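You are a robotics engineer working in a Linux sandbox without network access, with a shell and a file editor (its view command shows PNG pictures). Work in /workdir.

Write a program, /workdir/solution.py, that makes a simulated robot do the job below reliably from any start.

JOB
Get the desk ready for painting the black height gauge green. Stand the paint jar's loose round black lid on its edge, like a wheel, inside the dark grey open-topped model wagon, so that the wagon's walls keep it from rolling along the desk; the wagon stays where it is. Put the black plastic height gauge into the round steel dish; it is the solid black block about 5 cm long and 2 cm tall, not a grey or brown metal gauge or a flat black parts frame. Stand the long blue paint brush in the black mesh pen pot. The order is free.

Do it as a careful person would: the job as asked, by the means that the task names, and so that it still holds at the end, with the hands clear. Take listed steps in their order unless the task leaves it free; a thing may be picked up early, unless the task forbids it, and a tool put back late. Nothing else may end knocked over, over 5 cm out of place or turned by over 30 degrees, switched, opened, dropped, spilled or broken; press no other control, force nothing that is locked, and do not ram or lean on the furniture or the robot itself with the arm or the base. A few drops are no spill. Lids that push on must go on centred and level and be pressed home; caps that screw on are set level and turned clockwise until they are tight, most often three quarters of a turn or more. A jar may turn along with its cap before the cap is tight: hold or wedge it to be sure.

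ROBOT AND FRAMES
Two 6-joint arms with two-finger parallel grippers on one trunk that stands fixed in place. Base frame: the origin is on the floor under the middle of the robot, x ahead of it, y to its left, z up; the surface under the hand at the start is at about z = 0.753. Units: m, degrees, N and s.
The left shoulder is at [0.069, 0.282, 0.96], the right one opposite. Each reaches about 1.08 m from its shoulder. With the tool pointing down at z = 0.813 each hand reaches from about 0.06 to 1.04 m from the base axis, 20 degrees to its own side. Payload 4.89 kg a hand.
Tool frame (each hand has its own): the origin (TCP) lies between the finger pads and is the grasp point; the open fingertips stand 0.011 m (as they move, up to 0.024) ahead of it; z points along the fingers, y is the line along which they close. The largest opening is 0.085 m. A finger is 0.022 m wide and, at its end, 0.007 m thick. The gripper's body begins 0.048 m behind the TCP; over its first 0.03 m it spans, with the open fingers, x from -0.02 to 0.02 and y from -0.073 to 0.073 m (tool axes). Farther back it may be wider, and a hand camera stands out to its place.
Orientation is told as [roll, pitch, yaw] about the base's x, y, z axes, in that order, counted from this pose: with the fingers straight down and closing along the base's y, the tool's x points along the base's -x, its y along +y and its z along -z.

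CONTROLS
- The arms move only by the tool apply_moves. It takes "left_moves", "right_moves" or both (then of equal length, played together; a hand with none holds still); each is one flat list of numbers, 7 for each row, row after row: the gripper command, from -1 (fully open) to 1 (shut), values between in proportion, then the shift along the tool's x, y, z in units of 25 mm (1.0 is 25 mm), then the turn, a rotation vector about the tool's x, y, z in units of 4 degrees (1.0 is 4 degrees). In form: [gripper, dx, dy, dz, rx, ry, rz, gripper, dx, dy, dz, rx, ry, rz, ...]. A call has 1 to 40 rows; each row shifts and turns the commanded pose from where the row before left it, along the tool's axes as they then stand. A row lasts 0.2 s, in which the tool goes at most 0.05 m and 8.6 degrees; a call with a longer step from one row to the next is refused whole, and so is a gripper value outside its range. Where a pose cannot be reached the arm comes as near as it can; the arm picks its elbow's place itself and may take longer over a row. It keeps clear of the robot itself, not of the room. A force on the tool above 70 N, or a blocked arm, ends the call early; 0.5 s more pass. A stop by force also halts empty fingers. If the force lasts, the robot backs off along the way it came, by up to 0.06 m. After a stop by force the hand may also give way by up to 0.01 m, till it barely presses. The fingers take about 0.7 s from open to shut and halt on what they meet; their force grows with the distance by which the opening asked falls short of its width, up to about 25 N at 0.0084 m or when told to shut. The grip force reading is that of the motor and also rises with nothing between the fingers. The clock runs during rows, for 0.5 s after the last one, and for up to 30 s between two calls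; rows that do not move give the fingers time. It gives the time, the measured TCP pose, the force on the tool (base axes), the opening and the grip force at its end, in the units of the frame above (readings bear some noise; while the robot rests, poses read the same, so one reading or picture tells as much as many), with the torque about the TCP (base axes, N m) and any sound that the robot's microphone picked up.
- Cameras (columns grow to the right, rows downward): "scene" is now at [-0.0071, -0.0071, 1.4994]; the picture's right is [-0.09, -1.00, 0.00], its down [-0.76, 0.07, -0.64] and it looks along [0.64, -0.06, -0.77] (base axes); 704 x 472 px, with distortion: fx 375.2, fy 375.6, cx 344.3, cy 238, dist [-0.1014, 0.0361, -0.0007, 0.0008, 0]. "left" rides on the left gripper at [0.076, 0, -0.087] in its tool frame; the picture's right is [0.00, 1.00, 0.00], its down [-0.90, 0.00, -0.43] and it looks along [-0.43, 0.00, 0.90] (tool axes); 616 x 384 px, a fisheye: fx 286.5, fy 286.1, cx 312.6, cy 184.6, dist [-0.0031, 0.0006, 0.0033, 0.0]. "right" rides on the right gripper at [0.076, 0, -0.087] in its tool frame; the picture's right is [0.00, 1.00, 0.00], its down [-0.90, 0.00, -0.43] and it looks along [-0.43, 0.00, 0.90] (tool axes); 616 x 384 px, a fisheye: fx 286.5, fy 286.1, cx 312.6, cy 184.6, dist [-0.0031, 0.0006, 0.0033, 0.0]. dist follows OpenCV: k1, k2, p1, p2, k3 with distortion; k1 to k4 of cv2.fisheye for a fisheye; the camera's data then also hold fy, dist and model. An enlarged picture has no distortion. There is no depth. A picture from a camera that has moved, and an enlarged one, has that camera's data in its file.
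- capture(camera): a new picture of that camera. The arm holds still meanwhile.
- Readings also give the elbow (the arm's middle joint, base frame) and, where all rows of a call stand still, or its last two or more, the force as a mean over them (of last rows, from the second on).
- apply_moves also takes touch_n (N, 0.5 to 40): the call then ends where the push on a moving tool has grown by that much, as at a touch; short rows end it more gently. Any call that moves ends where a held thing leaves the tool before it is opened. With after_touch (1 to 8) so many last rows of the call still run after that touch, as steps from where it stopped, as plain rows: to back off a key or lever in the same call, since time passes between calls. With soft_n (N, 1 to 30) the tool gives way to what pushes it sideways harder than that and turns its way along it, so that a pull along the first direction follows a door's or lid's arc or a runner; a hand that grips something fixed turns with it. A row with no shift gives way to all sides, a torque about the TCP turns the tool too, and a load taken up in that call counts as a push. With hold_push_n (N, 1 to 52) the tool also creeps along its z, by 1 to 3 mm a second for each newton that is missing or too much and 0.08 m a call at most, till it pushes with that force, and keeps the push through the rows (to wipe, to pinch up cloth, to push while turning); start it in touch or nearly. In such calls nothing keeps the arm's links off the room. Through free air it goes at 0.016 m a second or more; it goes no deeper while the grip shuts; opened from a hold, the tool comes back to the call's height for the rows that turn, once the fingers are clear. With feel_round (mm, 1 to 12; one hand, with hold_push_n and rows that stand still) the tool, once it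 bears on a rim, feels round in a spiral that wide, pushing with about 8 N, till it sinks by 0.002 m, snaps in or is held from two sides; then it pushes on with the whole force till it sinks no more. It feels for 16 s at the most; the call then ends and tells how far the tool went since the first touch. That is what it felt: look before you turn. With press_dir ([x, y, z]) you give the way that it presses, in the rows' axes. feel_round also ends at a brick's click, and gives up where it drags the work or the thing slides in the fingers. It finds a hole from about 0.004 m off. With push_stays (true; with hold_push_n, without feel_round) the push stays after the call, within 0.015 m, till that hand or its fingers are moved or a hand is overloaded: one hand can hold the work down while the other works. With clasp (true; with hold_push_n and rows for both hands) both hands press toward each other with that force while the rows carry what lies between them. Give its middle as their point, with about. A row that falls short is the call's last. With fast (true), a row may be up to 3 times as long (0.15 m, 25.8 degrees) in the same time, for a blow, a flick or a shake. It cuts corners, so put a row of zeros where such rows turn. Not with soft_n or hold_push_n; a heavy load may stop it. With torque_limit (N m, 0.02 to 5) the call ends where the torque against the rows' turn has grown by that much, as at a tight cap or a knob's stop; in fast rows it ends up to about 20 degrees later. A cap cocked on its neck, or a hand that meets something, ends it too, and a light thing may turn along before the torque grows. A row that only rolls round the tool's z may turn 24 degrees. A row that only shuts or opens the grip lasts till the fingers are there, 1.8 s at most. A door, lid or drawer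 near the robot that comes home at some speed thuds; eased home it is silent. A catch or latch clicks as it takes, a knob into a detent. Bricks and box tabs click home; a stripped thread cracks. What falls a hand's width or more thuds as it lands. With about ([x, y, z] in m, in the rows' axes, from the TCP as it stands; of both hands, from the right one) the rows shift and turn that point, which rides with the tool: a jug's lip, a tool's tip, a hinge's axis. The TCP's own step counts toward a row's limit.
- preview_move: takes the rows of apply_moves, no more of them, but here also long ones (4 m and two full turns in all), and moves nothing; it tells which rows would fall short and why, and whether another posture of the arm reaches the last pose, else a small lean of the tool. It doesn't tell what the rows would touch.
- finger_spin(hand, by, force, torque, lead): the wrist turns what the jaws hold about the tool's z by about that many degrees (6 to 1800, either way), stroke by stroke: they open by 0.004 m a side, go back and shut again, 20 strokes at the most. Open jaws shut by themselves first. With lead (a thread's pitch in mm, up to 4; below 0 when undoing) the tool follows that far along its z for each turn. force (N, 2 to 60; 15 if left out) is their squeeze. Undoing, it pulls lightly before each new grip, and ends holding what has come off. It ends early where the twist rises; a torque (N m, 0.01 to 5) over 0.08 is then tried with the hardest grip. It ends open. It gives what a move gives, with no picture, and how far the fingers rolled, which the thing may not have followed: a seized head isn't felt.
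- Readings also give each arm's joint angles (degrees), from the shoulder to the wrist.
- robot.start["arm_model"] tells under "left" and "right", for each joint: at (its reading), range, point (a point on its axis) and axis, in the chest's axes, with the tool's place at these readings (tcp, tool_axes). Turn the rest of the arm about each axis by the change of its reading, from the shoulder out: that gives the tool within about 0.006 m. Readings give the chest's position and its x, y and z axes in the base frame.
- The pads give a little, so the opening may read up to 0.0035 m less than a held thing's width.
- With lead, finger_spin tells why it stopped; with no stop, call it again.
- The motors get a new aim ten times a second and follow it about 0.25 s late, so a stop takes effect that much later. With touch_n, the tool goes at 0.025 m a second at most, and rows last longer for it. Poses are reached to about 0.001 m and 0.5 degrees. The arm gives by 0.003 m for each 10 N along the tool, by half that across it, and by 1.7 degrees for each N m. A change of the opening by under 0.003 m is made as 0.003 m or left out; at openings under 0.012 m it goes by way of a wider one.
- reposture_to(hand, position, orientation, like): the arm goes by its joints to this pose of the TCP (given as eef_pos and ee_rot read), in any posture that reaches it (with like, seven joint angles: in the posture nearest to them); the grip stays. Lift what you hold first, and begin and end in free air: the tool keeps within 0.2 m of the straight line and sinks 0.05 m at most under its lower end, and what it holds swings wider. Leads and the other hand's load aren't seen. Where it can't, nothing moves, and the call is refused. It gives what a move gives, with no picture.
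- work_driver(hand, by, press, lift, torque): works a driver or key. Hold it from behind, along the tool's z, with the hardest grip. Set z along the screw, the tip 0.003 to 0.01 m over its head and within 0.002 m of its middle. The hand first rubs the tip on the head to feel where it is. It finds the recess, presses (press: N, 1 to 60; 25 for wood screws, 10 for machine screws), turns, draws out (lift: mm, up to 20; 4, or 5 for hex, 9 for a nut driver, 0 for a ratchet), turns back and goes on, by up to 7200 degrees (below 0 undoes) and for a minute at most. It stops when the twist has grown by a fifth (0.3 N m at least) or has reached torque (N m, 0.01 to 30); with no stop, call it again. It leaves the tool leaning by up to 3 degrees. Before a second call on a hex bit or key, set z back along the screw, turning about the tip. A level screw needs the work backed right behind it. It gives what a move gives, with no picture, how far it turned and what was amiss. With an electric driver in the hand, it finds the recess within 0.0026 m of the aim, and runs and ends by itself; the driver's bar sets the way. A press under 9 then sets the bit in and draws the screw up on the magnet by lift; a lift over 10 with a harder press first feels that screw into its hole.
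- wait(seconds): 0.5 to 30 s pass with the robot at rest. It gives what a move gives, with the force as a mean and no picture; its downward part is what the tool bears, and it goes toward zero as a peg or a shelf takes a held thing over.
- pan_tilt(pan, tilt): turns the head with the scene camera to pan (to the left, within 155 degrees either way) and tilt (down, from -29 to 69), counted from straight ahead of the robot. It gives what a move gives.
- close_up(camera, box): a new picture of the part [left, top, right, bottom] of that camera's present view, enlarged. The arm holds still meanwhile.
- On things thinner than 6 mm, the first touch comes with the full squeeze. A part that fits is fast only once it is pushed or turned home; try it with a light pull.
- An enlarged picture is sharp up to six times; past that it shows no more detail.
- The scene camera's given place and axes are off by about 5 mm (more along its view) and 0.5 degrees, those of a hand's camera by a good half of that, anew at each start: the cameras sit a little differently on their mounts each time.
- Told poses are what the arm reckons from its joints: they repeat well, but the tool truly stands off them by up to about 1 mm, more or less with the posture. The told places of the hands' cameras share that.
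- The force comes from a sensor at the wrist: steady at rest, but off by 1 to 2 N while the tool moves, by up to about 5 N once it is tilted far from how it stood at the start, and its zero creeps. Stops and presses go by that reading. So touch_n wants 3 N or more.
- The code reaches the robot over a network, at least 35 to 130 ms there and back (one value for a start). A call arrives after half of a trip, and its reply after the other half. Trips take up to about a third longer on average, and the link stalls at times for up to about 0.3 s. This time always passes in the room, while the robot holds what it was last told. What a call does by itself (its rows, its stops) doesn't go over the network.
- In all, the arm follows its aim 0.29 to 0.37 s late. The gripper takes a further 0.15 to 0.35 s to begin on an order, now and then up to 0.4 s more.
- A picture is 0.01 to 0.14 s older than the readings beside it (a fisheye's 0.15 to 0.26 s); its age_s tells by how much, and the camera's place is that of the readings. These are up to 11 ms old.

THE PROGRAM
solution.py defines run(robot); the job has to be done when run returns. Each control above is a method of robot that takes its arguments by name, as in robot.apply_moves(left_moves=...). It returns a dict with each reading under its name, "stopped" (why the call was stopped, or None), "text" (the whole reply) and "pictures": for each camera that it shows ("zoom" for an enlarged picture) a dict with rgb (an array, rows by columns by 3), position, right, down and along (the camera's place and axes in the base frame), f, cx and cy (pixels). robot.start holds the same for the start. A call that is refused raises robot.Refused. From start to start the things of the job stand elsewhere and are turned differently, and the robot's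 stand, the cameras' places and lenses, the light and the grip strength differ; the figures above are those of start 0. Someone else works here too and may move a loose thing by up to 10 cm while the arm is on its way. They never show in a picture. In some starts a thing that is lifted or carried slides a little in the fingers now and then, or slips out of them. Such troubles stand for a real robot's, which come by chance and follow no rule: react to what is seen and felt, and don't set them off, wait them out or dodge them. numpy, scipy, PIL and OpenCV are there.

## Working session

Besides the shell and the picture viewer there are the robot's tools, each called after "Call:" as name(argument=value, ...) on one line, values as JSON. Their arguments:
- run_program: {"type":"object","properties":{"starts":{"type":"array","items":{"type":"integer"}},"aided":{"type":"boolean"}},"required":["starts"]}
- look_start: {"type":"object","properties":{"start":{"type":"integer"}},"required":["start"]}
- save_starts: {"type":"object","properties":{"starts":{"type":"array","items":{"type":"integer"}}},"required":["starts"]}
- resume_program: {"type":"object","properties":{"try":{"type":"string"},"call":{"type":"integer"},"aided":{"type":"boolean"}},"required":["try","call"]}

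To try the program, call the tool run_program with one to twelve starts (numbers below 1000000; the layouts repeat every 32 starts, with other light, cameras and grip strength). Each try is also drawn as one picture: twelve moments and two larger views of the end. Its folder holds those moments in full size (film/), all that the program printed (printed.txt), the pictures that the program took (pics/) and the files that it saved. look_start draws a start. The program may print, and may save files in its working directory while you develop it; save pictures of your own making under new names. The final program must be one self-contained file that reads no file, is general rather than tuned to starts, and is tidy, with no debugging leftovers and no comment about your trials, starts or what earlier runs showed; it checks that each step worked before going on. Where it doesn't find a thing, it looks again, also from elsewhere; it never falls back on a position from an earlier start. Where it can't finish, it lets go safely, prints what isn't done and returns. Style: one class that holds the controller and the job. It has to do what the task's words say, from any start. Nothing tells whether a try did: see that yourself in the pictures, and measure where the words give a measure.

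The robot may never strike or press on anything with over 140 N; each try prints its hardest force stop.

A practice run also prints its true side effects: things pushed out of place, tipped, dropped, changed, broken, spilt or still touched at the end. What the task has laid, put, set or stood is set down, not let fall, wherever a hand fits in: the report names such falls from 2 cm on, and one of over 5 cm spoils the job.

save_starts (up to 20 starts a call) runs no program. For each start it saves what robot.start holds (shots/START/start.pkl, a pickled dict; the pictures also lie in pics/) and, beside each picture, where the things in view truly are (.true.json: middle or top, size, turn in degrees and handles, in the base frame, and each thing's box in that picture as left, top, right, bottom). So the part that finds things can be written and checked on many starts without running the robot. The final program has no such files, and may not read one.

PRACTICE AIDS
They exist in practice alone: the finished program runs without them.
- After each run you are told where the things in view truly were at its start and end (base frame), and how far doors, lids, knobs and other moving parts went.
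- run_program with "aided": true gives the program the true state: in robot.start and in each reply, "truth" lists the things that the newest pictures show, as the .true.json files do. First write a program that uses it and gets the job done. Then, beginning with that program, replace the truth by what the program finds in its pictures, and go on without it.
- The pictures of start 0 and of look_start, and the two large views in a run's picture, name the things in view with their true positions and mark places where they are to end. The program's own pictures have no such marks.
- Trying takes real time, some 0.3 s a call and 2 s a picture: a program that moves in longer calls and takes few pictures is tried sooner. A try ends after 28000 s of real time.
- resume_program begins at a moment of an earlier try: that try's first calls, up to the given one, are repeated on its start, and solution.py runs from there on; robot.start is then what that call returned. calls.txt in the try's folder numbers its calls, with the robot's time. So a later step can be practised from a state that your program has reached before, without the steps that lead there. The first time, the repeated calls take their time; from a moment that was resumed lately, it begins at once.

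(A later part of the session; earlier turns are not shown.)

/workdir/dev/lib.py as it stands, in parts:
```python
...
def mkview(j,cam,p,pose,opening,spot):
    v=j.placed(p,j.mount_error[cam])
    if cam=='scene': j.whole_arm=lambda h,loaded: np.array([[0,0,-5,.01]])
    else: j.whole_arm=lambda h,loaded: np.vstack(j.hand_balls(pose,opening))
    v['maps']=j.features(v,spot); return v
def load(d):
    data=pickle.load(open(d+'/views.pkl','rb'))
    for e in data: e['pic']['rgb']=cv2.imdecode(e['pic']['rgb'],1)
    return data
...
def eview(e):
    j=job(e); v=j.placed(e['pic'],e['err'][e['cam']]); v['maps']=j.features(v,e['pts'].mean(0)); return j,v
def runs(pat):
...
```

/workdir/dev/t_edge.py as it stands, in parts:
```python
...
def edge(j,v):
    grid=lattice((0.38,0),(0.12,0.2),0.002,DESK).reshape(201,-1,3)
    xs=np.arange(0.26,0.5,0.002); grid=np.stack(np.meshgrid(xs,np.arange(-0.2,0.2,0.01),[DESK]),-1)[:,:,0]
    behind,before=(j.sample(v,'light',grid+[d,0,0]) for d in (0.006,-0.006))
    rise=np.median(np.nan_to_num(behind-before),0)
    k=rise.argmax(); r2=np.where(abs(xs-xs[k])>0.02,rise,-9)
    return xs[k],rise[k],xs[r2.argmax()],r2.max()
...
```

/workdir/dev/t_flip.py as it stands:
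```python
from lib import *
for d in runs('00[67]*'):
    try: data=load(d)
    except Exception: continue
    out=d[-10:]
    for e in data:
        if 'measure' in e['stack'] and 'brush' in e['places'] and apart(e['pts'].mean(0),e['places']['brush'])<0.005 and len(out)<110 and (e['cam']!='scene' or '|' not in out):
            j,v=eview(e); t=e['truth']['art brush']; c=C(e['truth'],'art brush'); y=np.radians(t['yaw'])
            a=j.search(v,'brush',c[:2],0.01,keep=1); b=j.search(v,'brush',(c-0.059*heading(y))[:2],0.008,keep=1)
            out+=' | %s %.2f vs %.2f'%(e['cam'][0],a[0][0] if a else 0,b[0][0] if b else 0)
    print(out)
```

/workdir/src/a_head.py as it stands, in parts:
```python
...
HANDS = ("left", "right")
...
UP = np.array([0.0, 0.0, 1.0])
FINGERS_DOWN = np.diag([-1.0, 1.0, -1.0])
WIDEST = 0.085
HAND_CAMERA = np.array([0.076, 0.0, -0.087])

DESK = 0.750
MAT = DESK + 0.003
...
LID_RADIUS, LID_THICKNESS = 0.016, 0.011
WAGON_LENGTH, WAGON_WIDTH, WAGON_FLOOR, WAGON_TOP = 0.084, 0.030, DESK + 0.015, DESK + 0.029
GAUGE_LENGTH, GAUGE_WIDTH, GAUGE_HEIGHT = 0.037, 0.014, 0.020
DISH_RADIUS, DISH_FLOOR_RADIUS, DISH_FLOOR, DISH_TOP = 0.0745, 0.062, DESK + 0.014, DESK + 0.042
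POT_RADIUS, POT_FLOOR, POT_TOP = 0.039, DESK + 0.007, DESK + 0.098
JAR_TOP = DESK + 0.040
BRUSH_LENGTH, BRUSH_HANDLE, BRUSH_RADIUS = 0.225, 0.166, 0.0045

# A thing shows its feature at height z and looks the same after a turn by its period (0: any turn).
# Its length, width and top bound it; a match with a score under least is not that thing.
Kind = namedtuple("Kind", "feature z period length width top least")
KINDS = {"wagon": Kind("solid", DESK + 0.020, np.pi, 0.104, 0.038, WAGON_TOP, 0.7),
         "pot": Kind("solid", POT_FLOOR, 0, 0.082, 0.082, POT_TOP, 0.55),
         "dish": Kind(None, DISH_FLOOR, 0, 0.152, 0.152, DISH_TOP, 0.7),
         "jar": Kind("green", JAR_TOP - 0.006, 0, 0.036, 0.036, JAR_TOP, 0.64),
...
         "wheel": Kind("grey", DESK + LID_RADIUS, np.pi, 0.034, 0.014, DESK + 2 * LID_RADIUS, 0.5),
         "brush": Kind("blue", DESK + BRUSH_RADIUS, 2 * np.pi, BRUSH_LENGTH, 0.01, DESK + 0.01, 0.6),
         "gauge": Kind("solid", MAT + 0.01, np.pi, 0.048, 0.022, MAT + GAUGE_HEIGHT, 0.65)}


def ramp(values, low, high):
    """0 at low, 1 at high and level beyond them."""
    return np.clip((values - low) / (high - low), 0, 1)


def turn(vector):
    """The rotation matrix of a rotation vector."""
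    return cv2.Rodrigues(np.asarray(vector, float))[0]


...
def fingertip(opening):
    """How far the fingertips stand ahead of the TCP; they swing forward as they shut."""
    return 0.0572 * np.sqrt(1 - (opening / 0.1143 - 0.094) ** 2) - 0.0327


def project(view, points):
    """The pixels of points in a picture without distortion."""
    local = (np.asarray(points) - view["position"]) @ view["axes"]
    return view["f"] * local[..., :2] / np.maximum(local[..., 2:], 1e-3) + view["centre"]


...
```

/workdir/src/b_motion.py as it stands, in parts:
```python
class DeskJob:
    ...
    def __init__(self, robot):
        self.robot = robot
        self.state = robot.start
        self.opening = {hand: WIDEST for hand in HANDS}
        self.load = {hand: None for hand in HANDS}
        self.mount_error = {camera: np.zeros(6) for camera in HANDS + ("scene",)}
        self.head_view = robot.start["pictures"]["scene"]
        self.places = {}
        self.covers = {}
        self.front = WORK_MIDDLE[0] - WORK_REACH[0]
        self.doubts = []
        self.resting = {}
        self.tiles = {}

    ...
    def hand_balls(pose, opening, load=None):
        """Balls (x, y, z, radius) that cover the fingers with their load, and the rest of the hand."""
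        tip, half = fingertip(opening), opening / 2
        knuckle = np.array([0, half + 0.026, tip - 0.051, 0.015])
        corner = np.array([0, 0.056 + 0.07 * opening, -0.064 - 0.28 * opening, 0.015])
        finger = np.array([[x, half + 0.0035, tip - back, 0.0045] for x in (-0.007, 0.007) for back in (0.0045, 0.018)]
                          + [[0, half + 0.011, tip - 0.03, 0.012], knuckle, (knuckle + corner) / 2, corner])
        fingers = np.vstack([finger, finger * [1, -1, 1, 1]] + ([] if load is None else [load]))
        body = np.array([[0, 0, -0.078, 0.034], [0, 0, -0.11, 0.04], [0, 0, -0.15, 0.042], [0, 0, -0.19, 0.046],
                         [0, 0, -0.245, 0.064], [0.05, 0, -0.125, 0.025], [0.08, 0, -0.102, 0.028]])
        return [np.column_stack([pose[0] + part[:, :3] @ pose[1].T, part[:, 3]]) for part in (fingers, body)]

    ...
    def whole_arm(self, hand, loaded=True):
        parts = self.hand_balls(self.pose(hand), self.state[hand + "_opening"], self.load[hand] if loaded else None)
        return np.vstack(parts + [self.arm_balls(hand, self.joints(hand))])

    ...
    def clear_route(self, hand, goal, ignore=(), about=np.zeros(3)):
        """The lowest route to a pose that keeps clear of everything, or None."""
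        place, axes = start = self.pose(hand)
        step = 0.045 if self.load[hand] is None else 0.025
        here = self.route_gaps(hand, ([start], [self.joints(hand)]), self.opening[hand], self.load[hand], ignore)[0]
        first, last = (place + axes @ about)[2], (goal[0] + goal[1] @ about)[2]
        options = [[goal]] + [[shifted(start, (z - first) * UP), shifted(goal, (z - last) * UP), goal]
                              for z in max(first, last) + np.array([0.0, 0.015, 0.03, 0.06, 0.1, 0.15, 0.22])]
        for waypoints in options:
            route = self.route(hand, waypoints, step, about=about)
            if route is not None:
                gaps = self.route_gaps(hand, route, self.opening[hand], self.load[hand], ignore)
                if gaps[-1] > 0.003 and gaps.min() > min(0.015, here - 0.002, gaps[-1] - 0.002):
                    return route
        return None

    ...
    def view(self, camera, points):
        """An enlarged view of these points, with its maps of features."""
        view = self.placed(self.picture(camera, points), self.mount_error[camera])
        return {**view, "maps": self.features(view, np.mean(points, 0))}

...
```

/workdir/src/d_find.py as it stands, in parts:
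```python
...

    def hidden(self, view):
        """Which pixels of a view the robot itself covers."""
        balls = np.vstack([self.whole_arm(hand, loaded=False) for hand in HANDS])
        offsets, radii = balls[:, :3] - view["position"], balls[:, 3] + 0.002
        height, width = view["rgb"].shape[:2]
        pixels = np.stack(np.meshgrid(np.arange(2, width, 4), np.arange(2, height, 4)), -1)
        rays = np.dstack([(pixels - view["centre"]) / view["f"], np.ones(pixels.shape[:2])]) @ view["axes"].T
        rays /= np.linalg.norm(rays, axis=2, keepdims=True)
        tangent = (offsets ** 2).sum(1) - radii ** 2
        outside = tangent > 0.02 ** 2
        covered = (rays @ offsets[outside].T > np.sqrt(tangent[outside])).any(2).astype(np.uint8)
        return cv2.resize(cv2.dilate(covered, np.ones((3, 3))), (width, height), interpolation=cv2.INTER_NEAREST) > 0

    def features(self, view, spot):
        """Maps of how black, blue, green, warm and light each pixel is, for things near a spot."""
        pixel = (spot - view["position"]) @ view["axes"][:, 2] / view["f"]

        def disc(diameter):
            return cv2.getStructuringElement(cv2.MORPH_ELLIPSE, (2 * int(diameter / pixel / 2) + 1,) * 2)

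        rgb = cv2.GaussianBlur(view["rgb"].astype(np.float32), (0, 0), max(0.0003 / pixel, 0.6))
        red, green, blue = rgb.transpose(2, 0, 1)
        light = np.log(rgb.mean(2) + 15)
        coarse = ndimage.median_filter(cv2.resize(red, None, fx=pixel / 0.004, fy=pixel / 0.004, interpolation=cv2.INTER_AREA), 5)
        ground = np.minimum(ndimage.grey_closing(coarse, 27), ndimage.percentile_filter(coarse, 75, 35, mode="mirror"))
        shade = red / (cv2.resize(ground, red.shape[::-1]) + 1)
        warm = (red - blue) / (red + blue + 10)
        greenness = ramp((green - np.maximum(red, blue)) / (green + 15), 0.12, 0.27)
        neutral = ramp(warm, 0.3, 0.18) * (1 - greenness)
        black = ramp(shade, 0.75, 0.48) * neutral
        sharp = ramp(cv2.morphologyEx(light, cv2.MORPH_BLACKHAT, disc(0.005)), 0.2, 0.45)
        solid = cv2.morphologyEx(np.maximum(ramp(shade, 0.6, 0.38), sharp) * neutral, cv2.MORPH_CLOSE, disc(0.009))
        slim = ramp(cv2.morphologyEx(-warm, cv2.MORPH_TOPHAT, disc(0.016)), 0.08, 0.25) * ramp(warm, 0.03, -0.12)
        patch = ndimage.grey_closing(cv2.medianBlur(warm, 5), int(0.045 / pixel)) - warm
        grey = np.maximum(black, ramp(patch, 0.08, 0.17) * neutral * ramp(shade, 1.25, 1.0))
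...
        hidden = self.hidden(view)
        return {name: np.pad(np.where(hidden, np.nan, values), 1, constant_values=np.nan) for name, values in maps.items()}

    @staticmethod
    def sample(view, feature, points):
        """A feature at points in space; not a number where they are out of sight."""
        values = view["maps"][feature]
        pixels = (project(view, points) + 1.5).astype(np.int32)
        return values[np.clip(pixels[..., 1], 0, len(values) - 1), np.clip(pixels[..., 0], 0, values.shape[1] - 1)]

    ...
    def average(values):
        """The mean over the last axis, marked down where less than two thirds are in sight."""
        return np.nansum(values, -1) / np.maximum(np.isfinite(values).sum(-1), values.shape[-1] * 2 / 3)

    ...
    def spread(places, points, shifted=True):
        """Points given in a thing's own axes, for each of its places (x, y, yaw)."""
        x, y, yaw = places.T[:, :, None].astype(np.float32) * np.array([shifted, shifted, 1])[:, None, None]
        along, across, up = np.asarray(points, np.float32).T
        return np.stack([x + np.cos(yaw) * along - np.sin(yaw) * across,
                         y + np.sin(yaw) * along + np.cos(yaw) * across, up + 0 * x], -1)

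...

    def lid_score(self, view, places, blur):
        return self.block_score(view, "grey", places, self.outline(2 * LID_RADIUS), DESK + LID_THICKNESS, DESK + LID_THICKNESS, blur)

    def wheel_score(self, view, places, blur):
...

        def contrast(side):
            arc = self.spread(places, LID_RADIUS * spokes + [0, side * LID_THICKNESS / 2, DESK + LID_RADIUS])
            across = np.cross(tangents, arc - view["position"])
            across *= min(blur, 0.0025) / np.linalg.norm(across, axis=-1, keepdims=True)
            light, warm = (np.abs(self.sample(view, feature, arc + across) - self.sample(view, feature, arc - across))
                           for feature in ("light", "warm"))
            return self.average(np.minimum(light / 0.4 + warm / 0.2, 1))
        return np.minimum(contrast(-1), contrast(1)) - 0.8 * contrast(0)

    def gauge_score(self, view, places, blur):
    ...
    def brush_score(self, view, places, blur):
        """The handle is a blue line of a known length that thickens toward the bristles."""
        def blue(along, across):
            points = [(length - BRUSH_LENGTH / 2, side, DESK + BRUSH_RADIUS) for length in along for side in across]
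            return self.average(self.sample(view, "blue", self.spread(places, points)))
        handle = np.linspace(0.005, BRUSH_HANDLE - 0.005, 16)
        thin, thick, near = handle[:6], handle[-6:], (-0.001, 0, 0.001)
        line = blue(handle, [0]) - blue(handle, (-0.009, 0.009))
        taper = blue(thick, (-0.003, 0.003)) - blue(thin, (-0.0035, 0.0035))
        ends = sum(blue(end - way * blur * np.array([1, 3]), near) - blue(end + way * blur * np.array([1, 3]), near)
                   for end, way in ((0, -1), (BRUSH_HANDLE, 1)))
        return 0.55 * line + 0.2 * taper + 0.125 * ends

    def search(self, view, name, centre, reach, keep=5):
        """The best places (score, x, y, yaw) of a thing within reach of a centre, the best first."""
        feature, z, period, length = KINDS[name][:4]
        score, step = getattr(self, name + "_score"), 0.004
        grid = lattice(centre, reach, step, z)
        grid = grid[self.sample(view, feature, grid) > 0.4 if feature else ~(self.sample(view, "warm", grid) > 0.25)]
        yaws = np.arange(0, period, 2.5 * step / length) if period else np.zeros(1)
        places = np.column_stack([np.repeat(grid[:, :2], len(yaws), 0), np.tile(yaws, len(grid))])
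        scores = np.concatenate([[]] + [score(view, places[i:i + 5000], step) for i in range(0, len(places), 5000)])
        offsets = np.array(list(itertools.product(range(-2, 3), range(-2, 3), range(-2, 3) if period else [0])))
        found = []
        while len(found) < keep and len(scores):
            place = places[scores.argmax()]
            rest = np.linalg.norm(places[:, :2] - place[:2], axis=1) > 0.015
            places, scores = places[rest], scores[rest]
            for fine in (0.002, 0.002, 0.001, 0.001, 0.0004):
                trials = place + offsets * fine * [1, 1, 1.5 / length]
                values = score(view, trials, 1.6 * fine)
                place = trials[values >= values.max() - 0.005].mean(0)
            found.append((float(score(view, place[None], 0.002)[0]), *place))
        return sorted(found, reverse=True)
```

View /workdir/view/b.png

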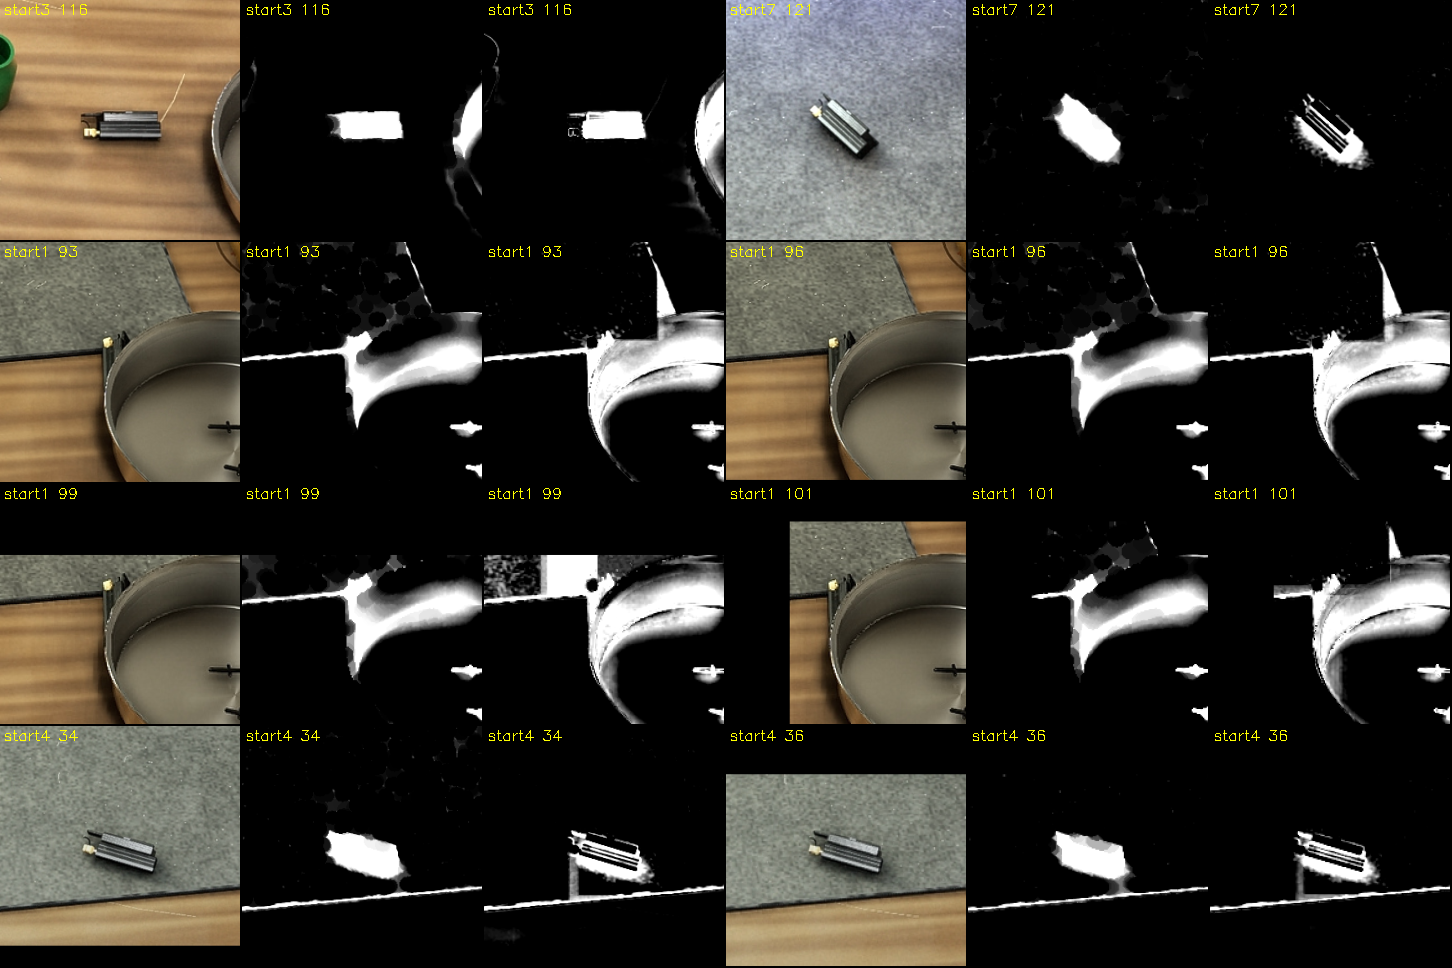

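```bash
cd /workdir && python3 - <<'EOF'
def sub(f,a,b,n=1):
    s=open(f).read(); assert s.count(a)>=1,(f,a); open(f,'w').write(s.replace(a,b) if n==0 else s.replace(a,b,n))
A,B,C,D,E,F=['src/'+x for x in ('a_head.py','b_motion.py','c_calib.py','d_find.py','e_look.py','f_job.py')]
s=open(A).read()
a=s.index('# A thing shows its feature'); b=s.index('def ramp')
s=s[:a]+'''# A thing shows its feature at height z and looks the same after a turn by its period (0: any turn).
# Its length, width and top bound it; a match with a score under least is not that thing.
# The wheel is the lid when it stands on its edge.
Kind = namedtuple("Kind", "feature z period length width top least")
KINDS = {"wagon": Kind("solid", DESK + 0.020, np.pi, 0.104, 0.038, WAGON_TOP, 0.7),
         "pot": Kind("solid", POT_FLOOR, 0, 0.082, 0.082, POT_TOP, 0.55),
         "dish": Kind(None, DISH_FLOOR, 0, 0.152, 0.152, DISH_TOP, 0.7),
         "jar": Kind("green", JAR_TOP - 0.006, 0, 0.036, 0.036, JAR_TOP, 0.64),
         "lid": Kind("grey", DESK + LID_THICKNESS, 0, 0.034, 0.034, DESK + LID_THICKNESS, 0.72),
         "wheel": Kind("grey", DESK + LID_RADIUS, np.pi, 0.034, 0.014, DESK + 2 * LID_RADIUS, 0.52),
         "brush": Kind("blue", DESK + BRUSH_RADIUS, 2 * np.pi, BRUSH_LENGTH, 0.01, DESK + 0.01, 0.6),
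         "gauge": Kind("solid", MAT + 0.01, np.pi, 0.048, 0.022, MAT + GAUGE_HEIGHT, 0.65)}
HOMES = {"lid": "wagon", "gauge": "dish", "brush": "pot"}

# The openings between which the fingers hold each thing properly.
GRIPS = {"lid": (0.027, 0.036), "wheel": (0.006, 0.016), "gauge": (0.006, 0.026), "brush": (0.002, 0.014)}

# What a hand holds: balls that cover it, in the tool's frame, and the pose in which it would rest on z = 0.
Load = namedtuple("Load", "name balls height axes")


'''+s[b:]
s=s.replace('''def project(view''','''def touching(point, axes, opening):
    """The pose in which the fingertips, at that opening, just touch a level surface at a point."""
    return point - fingertip(opening) * axes[:, 2] + FINGER_WIDTH / 2 * abs(axes[2, 0]) * UP, axes


def project(view''').replace('WIDEST = 0.085\n','WIDEST, FINGER_WIDTH = 0.085, 0.022\n')
open(A,'w').write(s)
sub(B,'([] if load is None else [load])','([load.balls] if load else [])')
sub(B,'        self.resting = {}\n','        self.stowed = set()\n')
sub(B,'step = 0.045 if self.load[hand] is None else 0.025','step = 0.025 if self.load[hand] else 0.045')
sub(D,'''    def hidden(self, view):
        """Which pixels of a view the robot itself covers."""
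        balls = np.vstack([self.whole_arm(hand, loaded=False) for hand in HANDS])
''','''    @staticmethod
    def masked(view, balls):
        """A view whose maps are blank where these balls are in the way."""
''')
sub(D,'''        return cv2.resize(cv2.dilate(covered, np.ones((3, 3))), (width, height), interpolation=cv2.INTER_NEAREST) > 0
''','''        covered = cv2.resize(cv2.dilate(covered, np.ones((3, 3))), (width, height), interpolation=cv2.INTER_NEAREST)
        covered[[0, -1]] = covered[:, [0, -1]] = 1
        return {**view, "maps": {name: np.where(covered, np.nan, values) for name, values in view["maps"].items()}}
''')
sub(D,'''        maps = {"black": black, "grey": grey, "solid": solid, "blue": slim * (1 - greenness), "green": greenness, "warm": warm, "light": light}
        hidden = self.hidden(view)
        return {name: np.pad(np.where(hidden, np.nan, values), 1, constant_values=np.nan) for name, values in maps.items()}
''','''        return {"black": black, "grey": grey, "solid": solid, "blue": slim * (1 - greenness), "green": greenness,
                "warm": warm, "light": light}
''')
sub(D,'''    def features(self, view, spot):
        """Maps of how black, blue,''','''    @staticmethod
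    def features(view, spot):
        """Maps of how black, grey, solid, blue,''')
sub(D,'pixels = (project(view, points) + 1.5)','pixels = (project(view, points) + 0.5)')
sub(B,'''        return {**view, "maps": self.features(view, np.mean(points, 0))}''','''        arms = np.vstack([self.whole_arm(hand, loaded=False) for hand in HANDS])
        return self.masked({**view, "maps": self.features(view, np.mean(points, 0))}, arms)''')
sub(D,'''            light, warm = (np.abs(self.sample(view, feature, arc + across) - self.sample(view, feature, arc - across))
                           for feature in ("light", "warm"))
            return self.average(np.minimum(light / 0.4 + warm / 0.2, 1))
        return np.minimum(contrast(-1), contrast(1)) - 0.8 * contrast(0)
''','''            return self.contrast(view, arc + across, arc - across)
        return np.minimum(rim(-1), rim(1)) - 0.8 * rim(0)
''')
sub(D,'        def contrast(side):','        def rim(side):')
sub(D,'''    def lid_score(''','''    def contrast(self, view, points, others):
        """How much these points differ from the others in light and colour."""
        light, warm = (np.abs(self.sample(view, feature, points) - self.sample(view, feature, others))
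                       for feature in ("light", "warm"))
        return self.average(np.minimum(light / 0.4 + warm / 0.2, 1))

    def lid_score(''')
sub(D,'''        """The handle is a blue line of a known length that thickens toward the bristles."""
        def blue(along, across):
            points = [(length - BRUSH_LENGTH / 2, side, DESK + BRUSH_RADIUS) for length in along for side in across]
            return self.average(self.sample(view, "blue", self.spread(places, points)))
''','''        """The handle is a blue line of a known length that thickens toward the ferrule."""
        def points(along, across):
            return self.spread(places, [(length - BRUSH_LENGTH / 2, side, DESK + BRUSH_RADIUS)
                                        for length in along for side in across])

        def blue(along, across):
            return self.average(self.sample(view, "blue", points(along, across)))

        def rod(along):
            return self.contrast(view, points(along, (0, 0)), points(along, (-0.008, 0.008)))
''')
sub(D,'''        return 0.55 * line + 0.2 * taper + 0.125 * ends''','''        beyond = np.linspace(0.006, 0.024, 3)
        return 0.5 * line + 0.15 * taper + 0.11 * ends + 0.2 * (rod(BRUSH_HANDLE + beyond) - rod(-beyond))''')
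sub(D,'''    def search(self, view, name, centre, reach, keep=5):''','''    def search(self, view, name, centre, reach, yaws=None):''')
sub(D,'''        yaws = np.arange(0, period, 2.5 * step / length) if period else np.zeros(1)
''','''        if yaws is None:
            yaws = np.arange(0, period, 2.5 * step / length) if period else np.zeros(1)
''')
sub(D,'while len(found) < keep and','while len(found) < 6 and')
sub('dev/lib.py',"""    if cam=='scene': j.whole_arm=lambda h,loaded: np.array([[0,0,-5,.01]])
    else: j.whole_arm=lambda h,loaded: np.vstack(j.hand_balls(pose,opening))
    v['maps']=j.features(v,spot); return v""","""    v['maps']=j.features(v,spot)
    return j.masked(v,np.array([[0,0,-5,.01]]) if cam=='scene' else np.vstack(j.hand_balls(pose,opening)))""")
sub('dev/lib.py',"v['maps']=j.features(v,e['pts'].mean(0)); return j,v","v['maps']=j.features(v,e['pts'].mean(0)); return j,j.masked(v,np.vstack([j.whole_arm(h,loaded=False) for h in HANDS]))")
EOF
cd dev; sed -i 's/,keep=[0-9]*//g' t_*.py; python3 t_flip.py
```

```text
006_start0 | s 0.98 vs 0.67 | l 0.97 vs 0.73
007_start1 | s 0.97 vs 0.72 | l 0.81 vs 0.73 | l 0.94 vs 0.68 | l 0.83 vs 0.72 | l 0.83 vs 0.73 | l 0.92 vs 0.70
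007_start2 | s 0.97 vs 0.72 | l 0.97 vs 0.83
007_start3 | s 0.96 vs 0.69 | l 1.03 vs 0.78
007_start4 | s 0.85 vs 0.72 | l 0.81 vs 0.74
007_start5 | s 0.90 vs 0.69 | l 0.89 vs 0.74 | l 0.43 vs 0.00 | l 0.35 vs 0.00 | l 0.93 vs 0.77 | l 0.82 vs 0.76
007_start6 | s 0.97 vs 0.74 | l 0.96 vs 0.82
007_start7 | s 0.94 vs 0.60 | l 0.92 vs 0.76 | l 0.96 vs 0.77
007_start8 | s 0.96 vs 0.69 | l 0.90 vs 0.70
007_start9 | s 0.94 vs 0.75 | l 0.98 vs 0.80
07_start10 | s 0.98 vs 0.54 | l 0.92 vs 0.77
```

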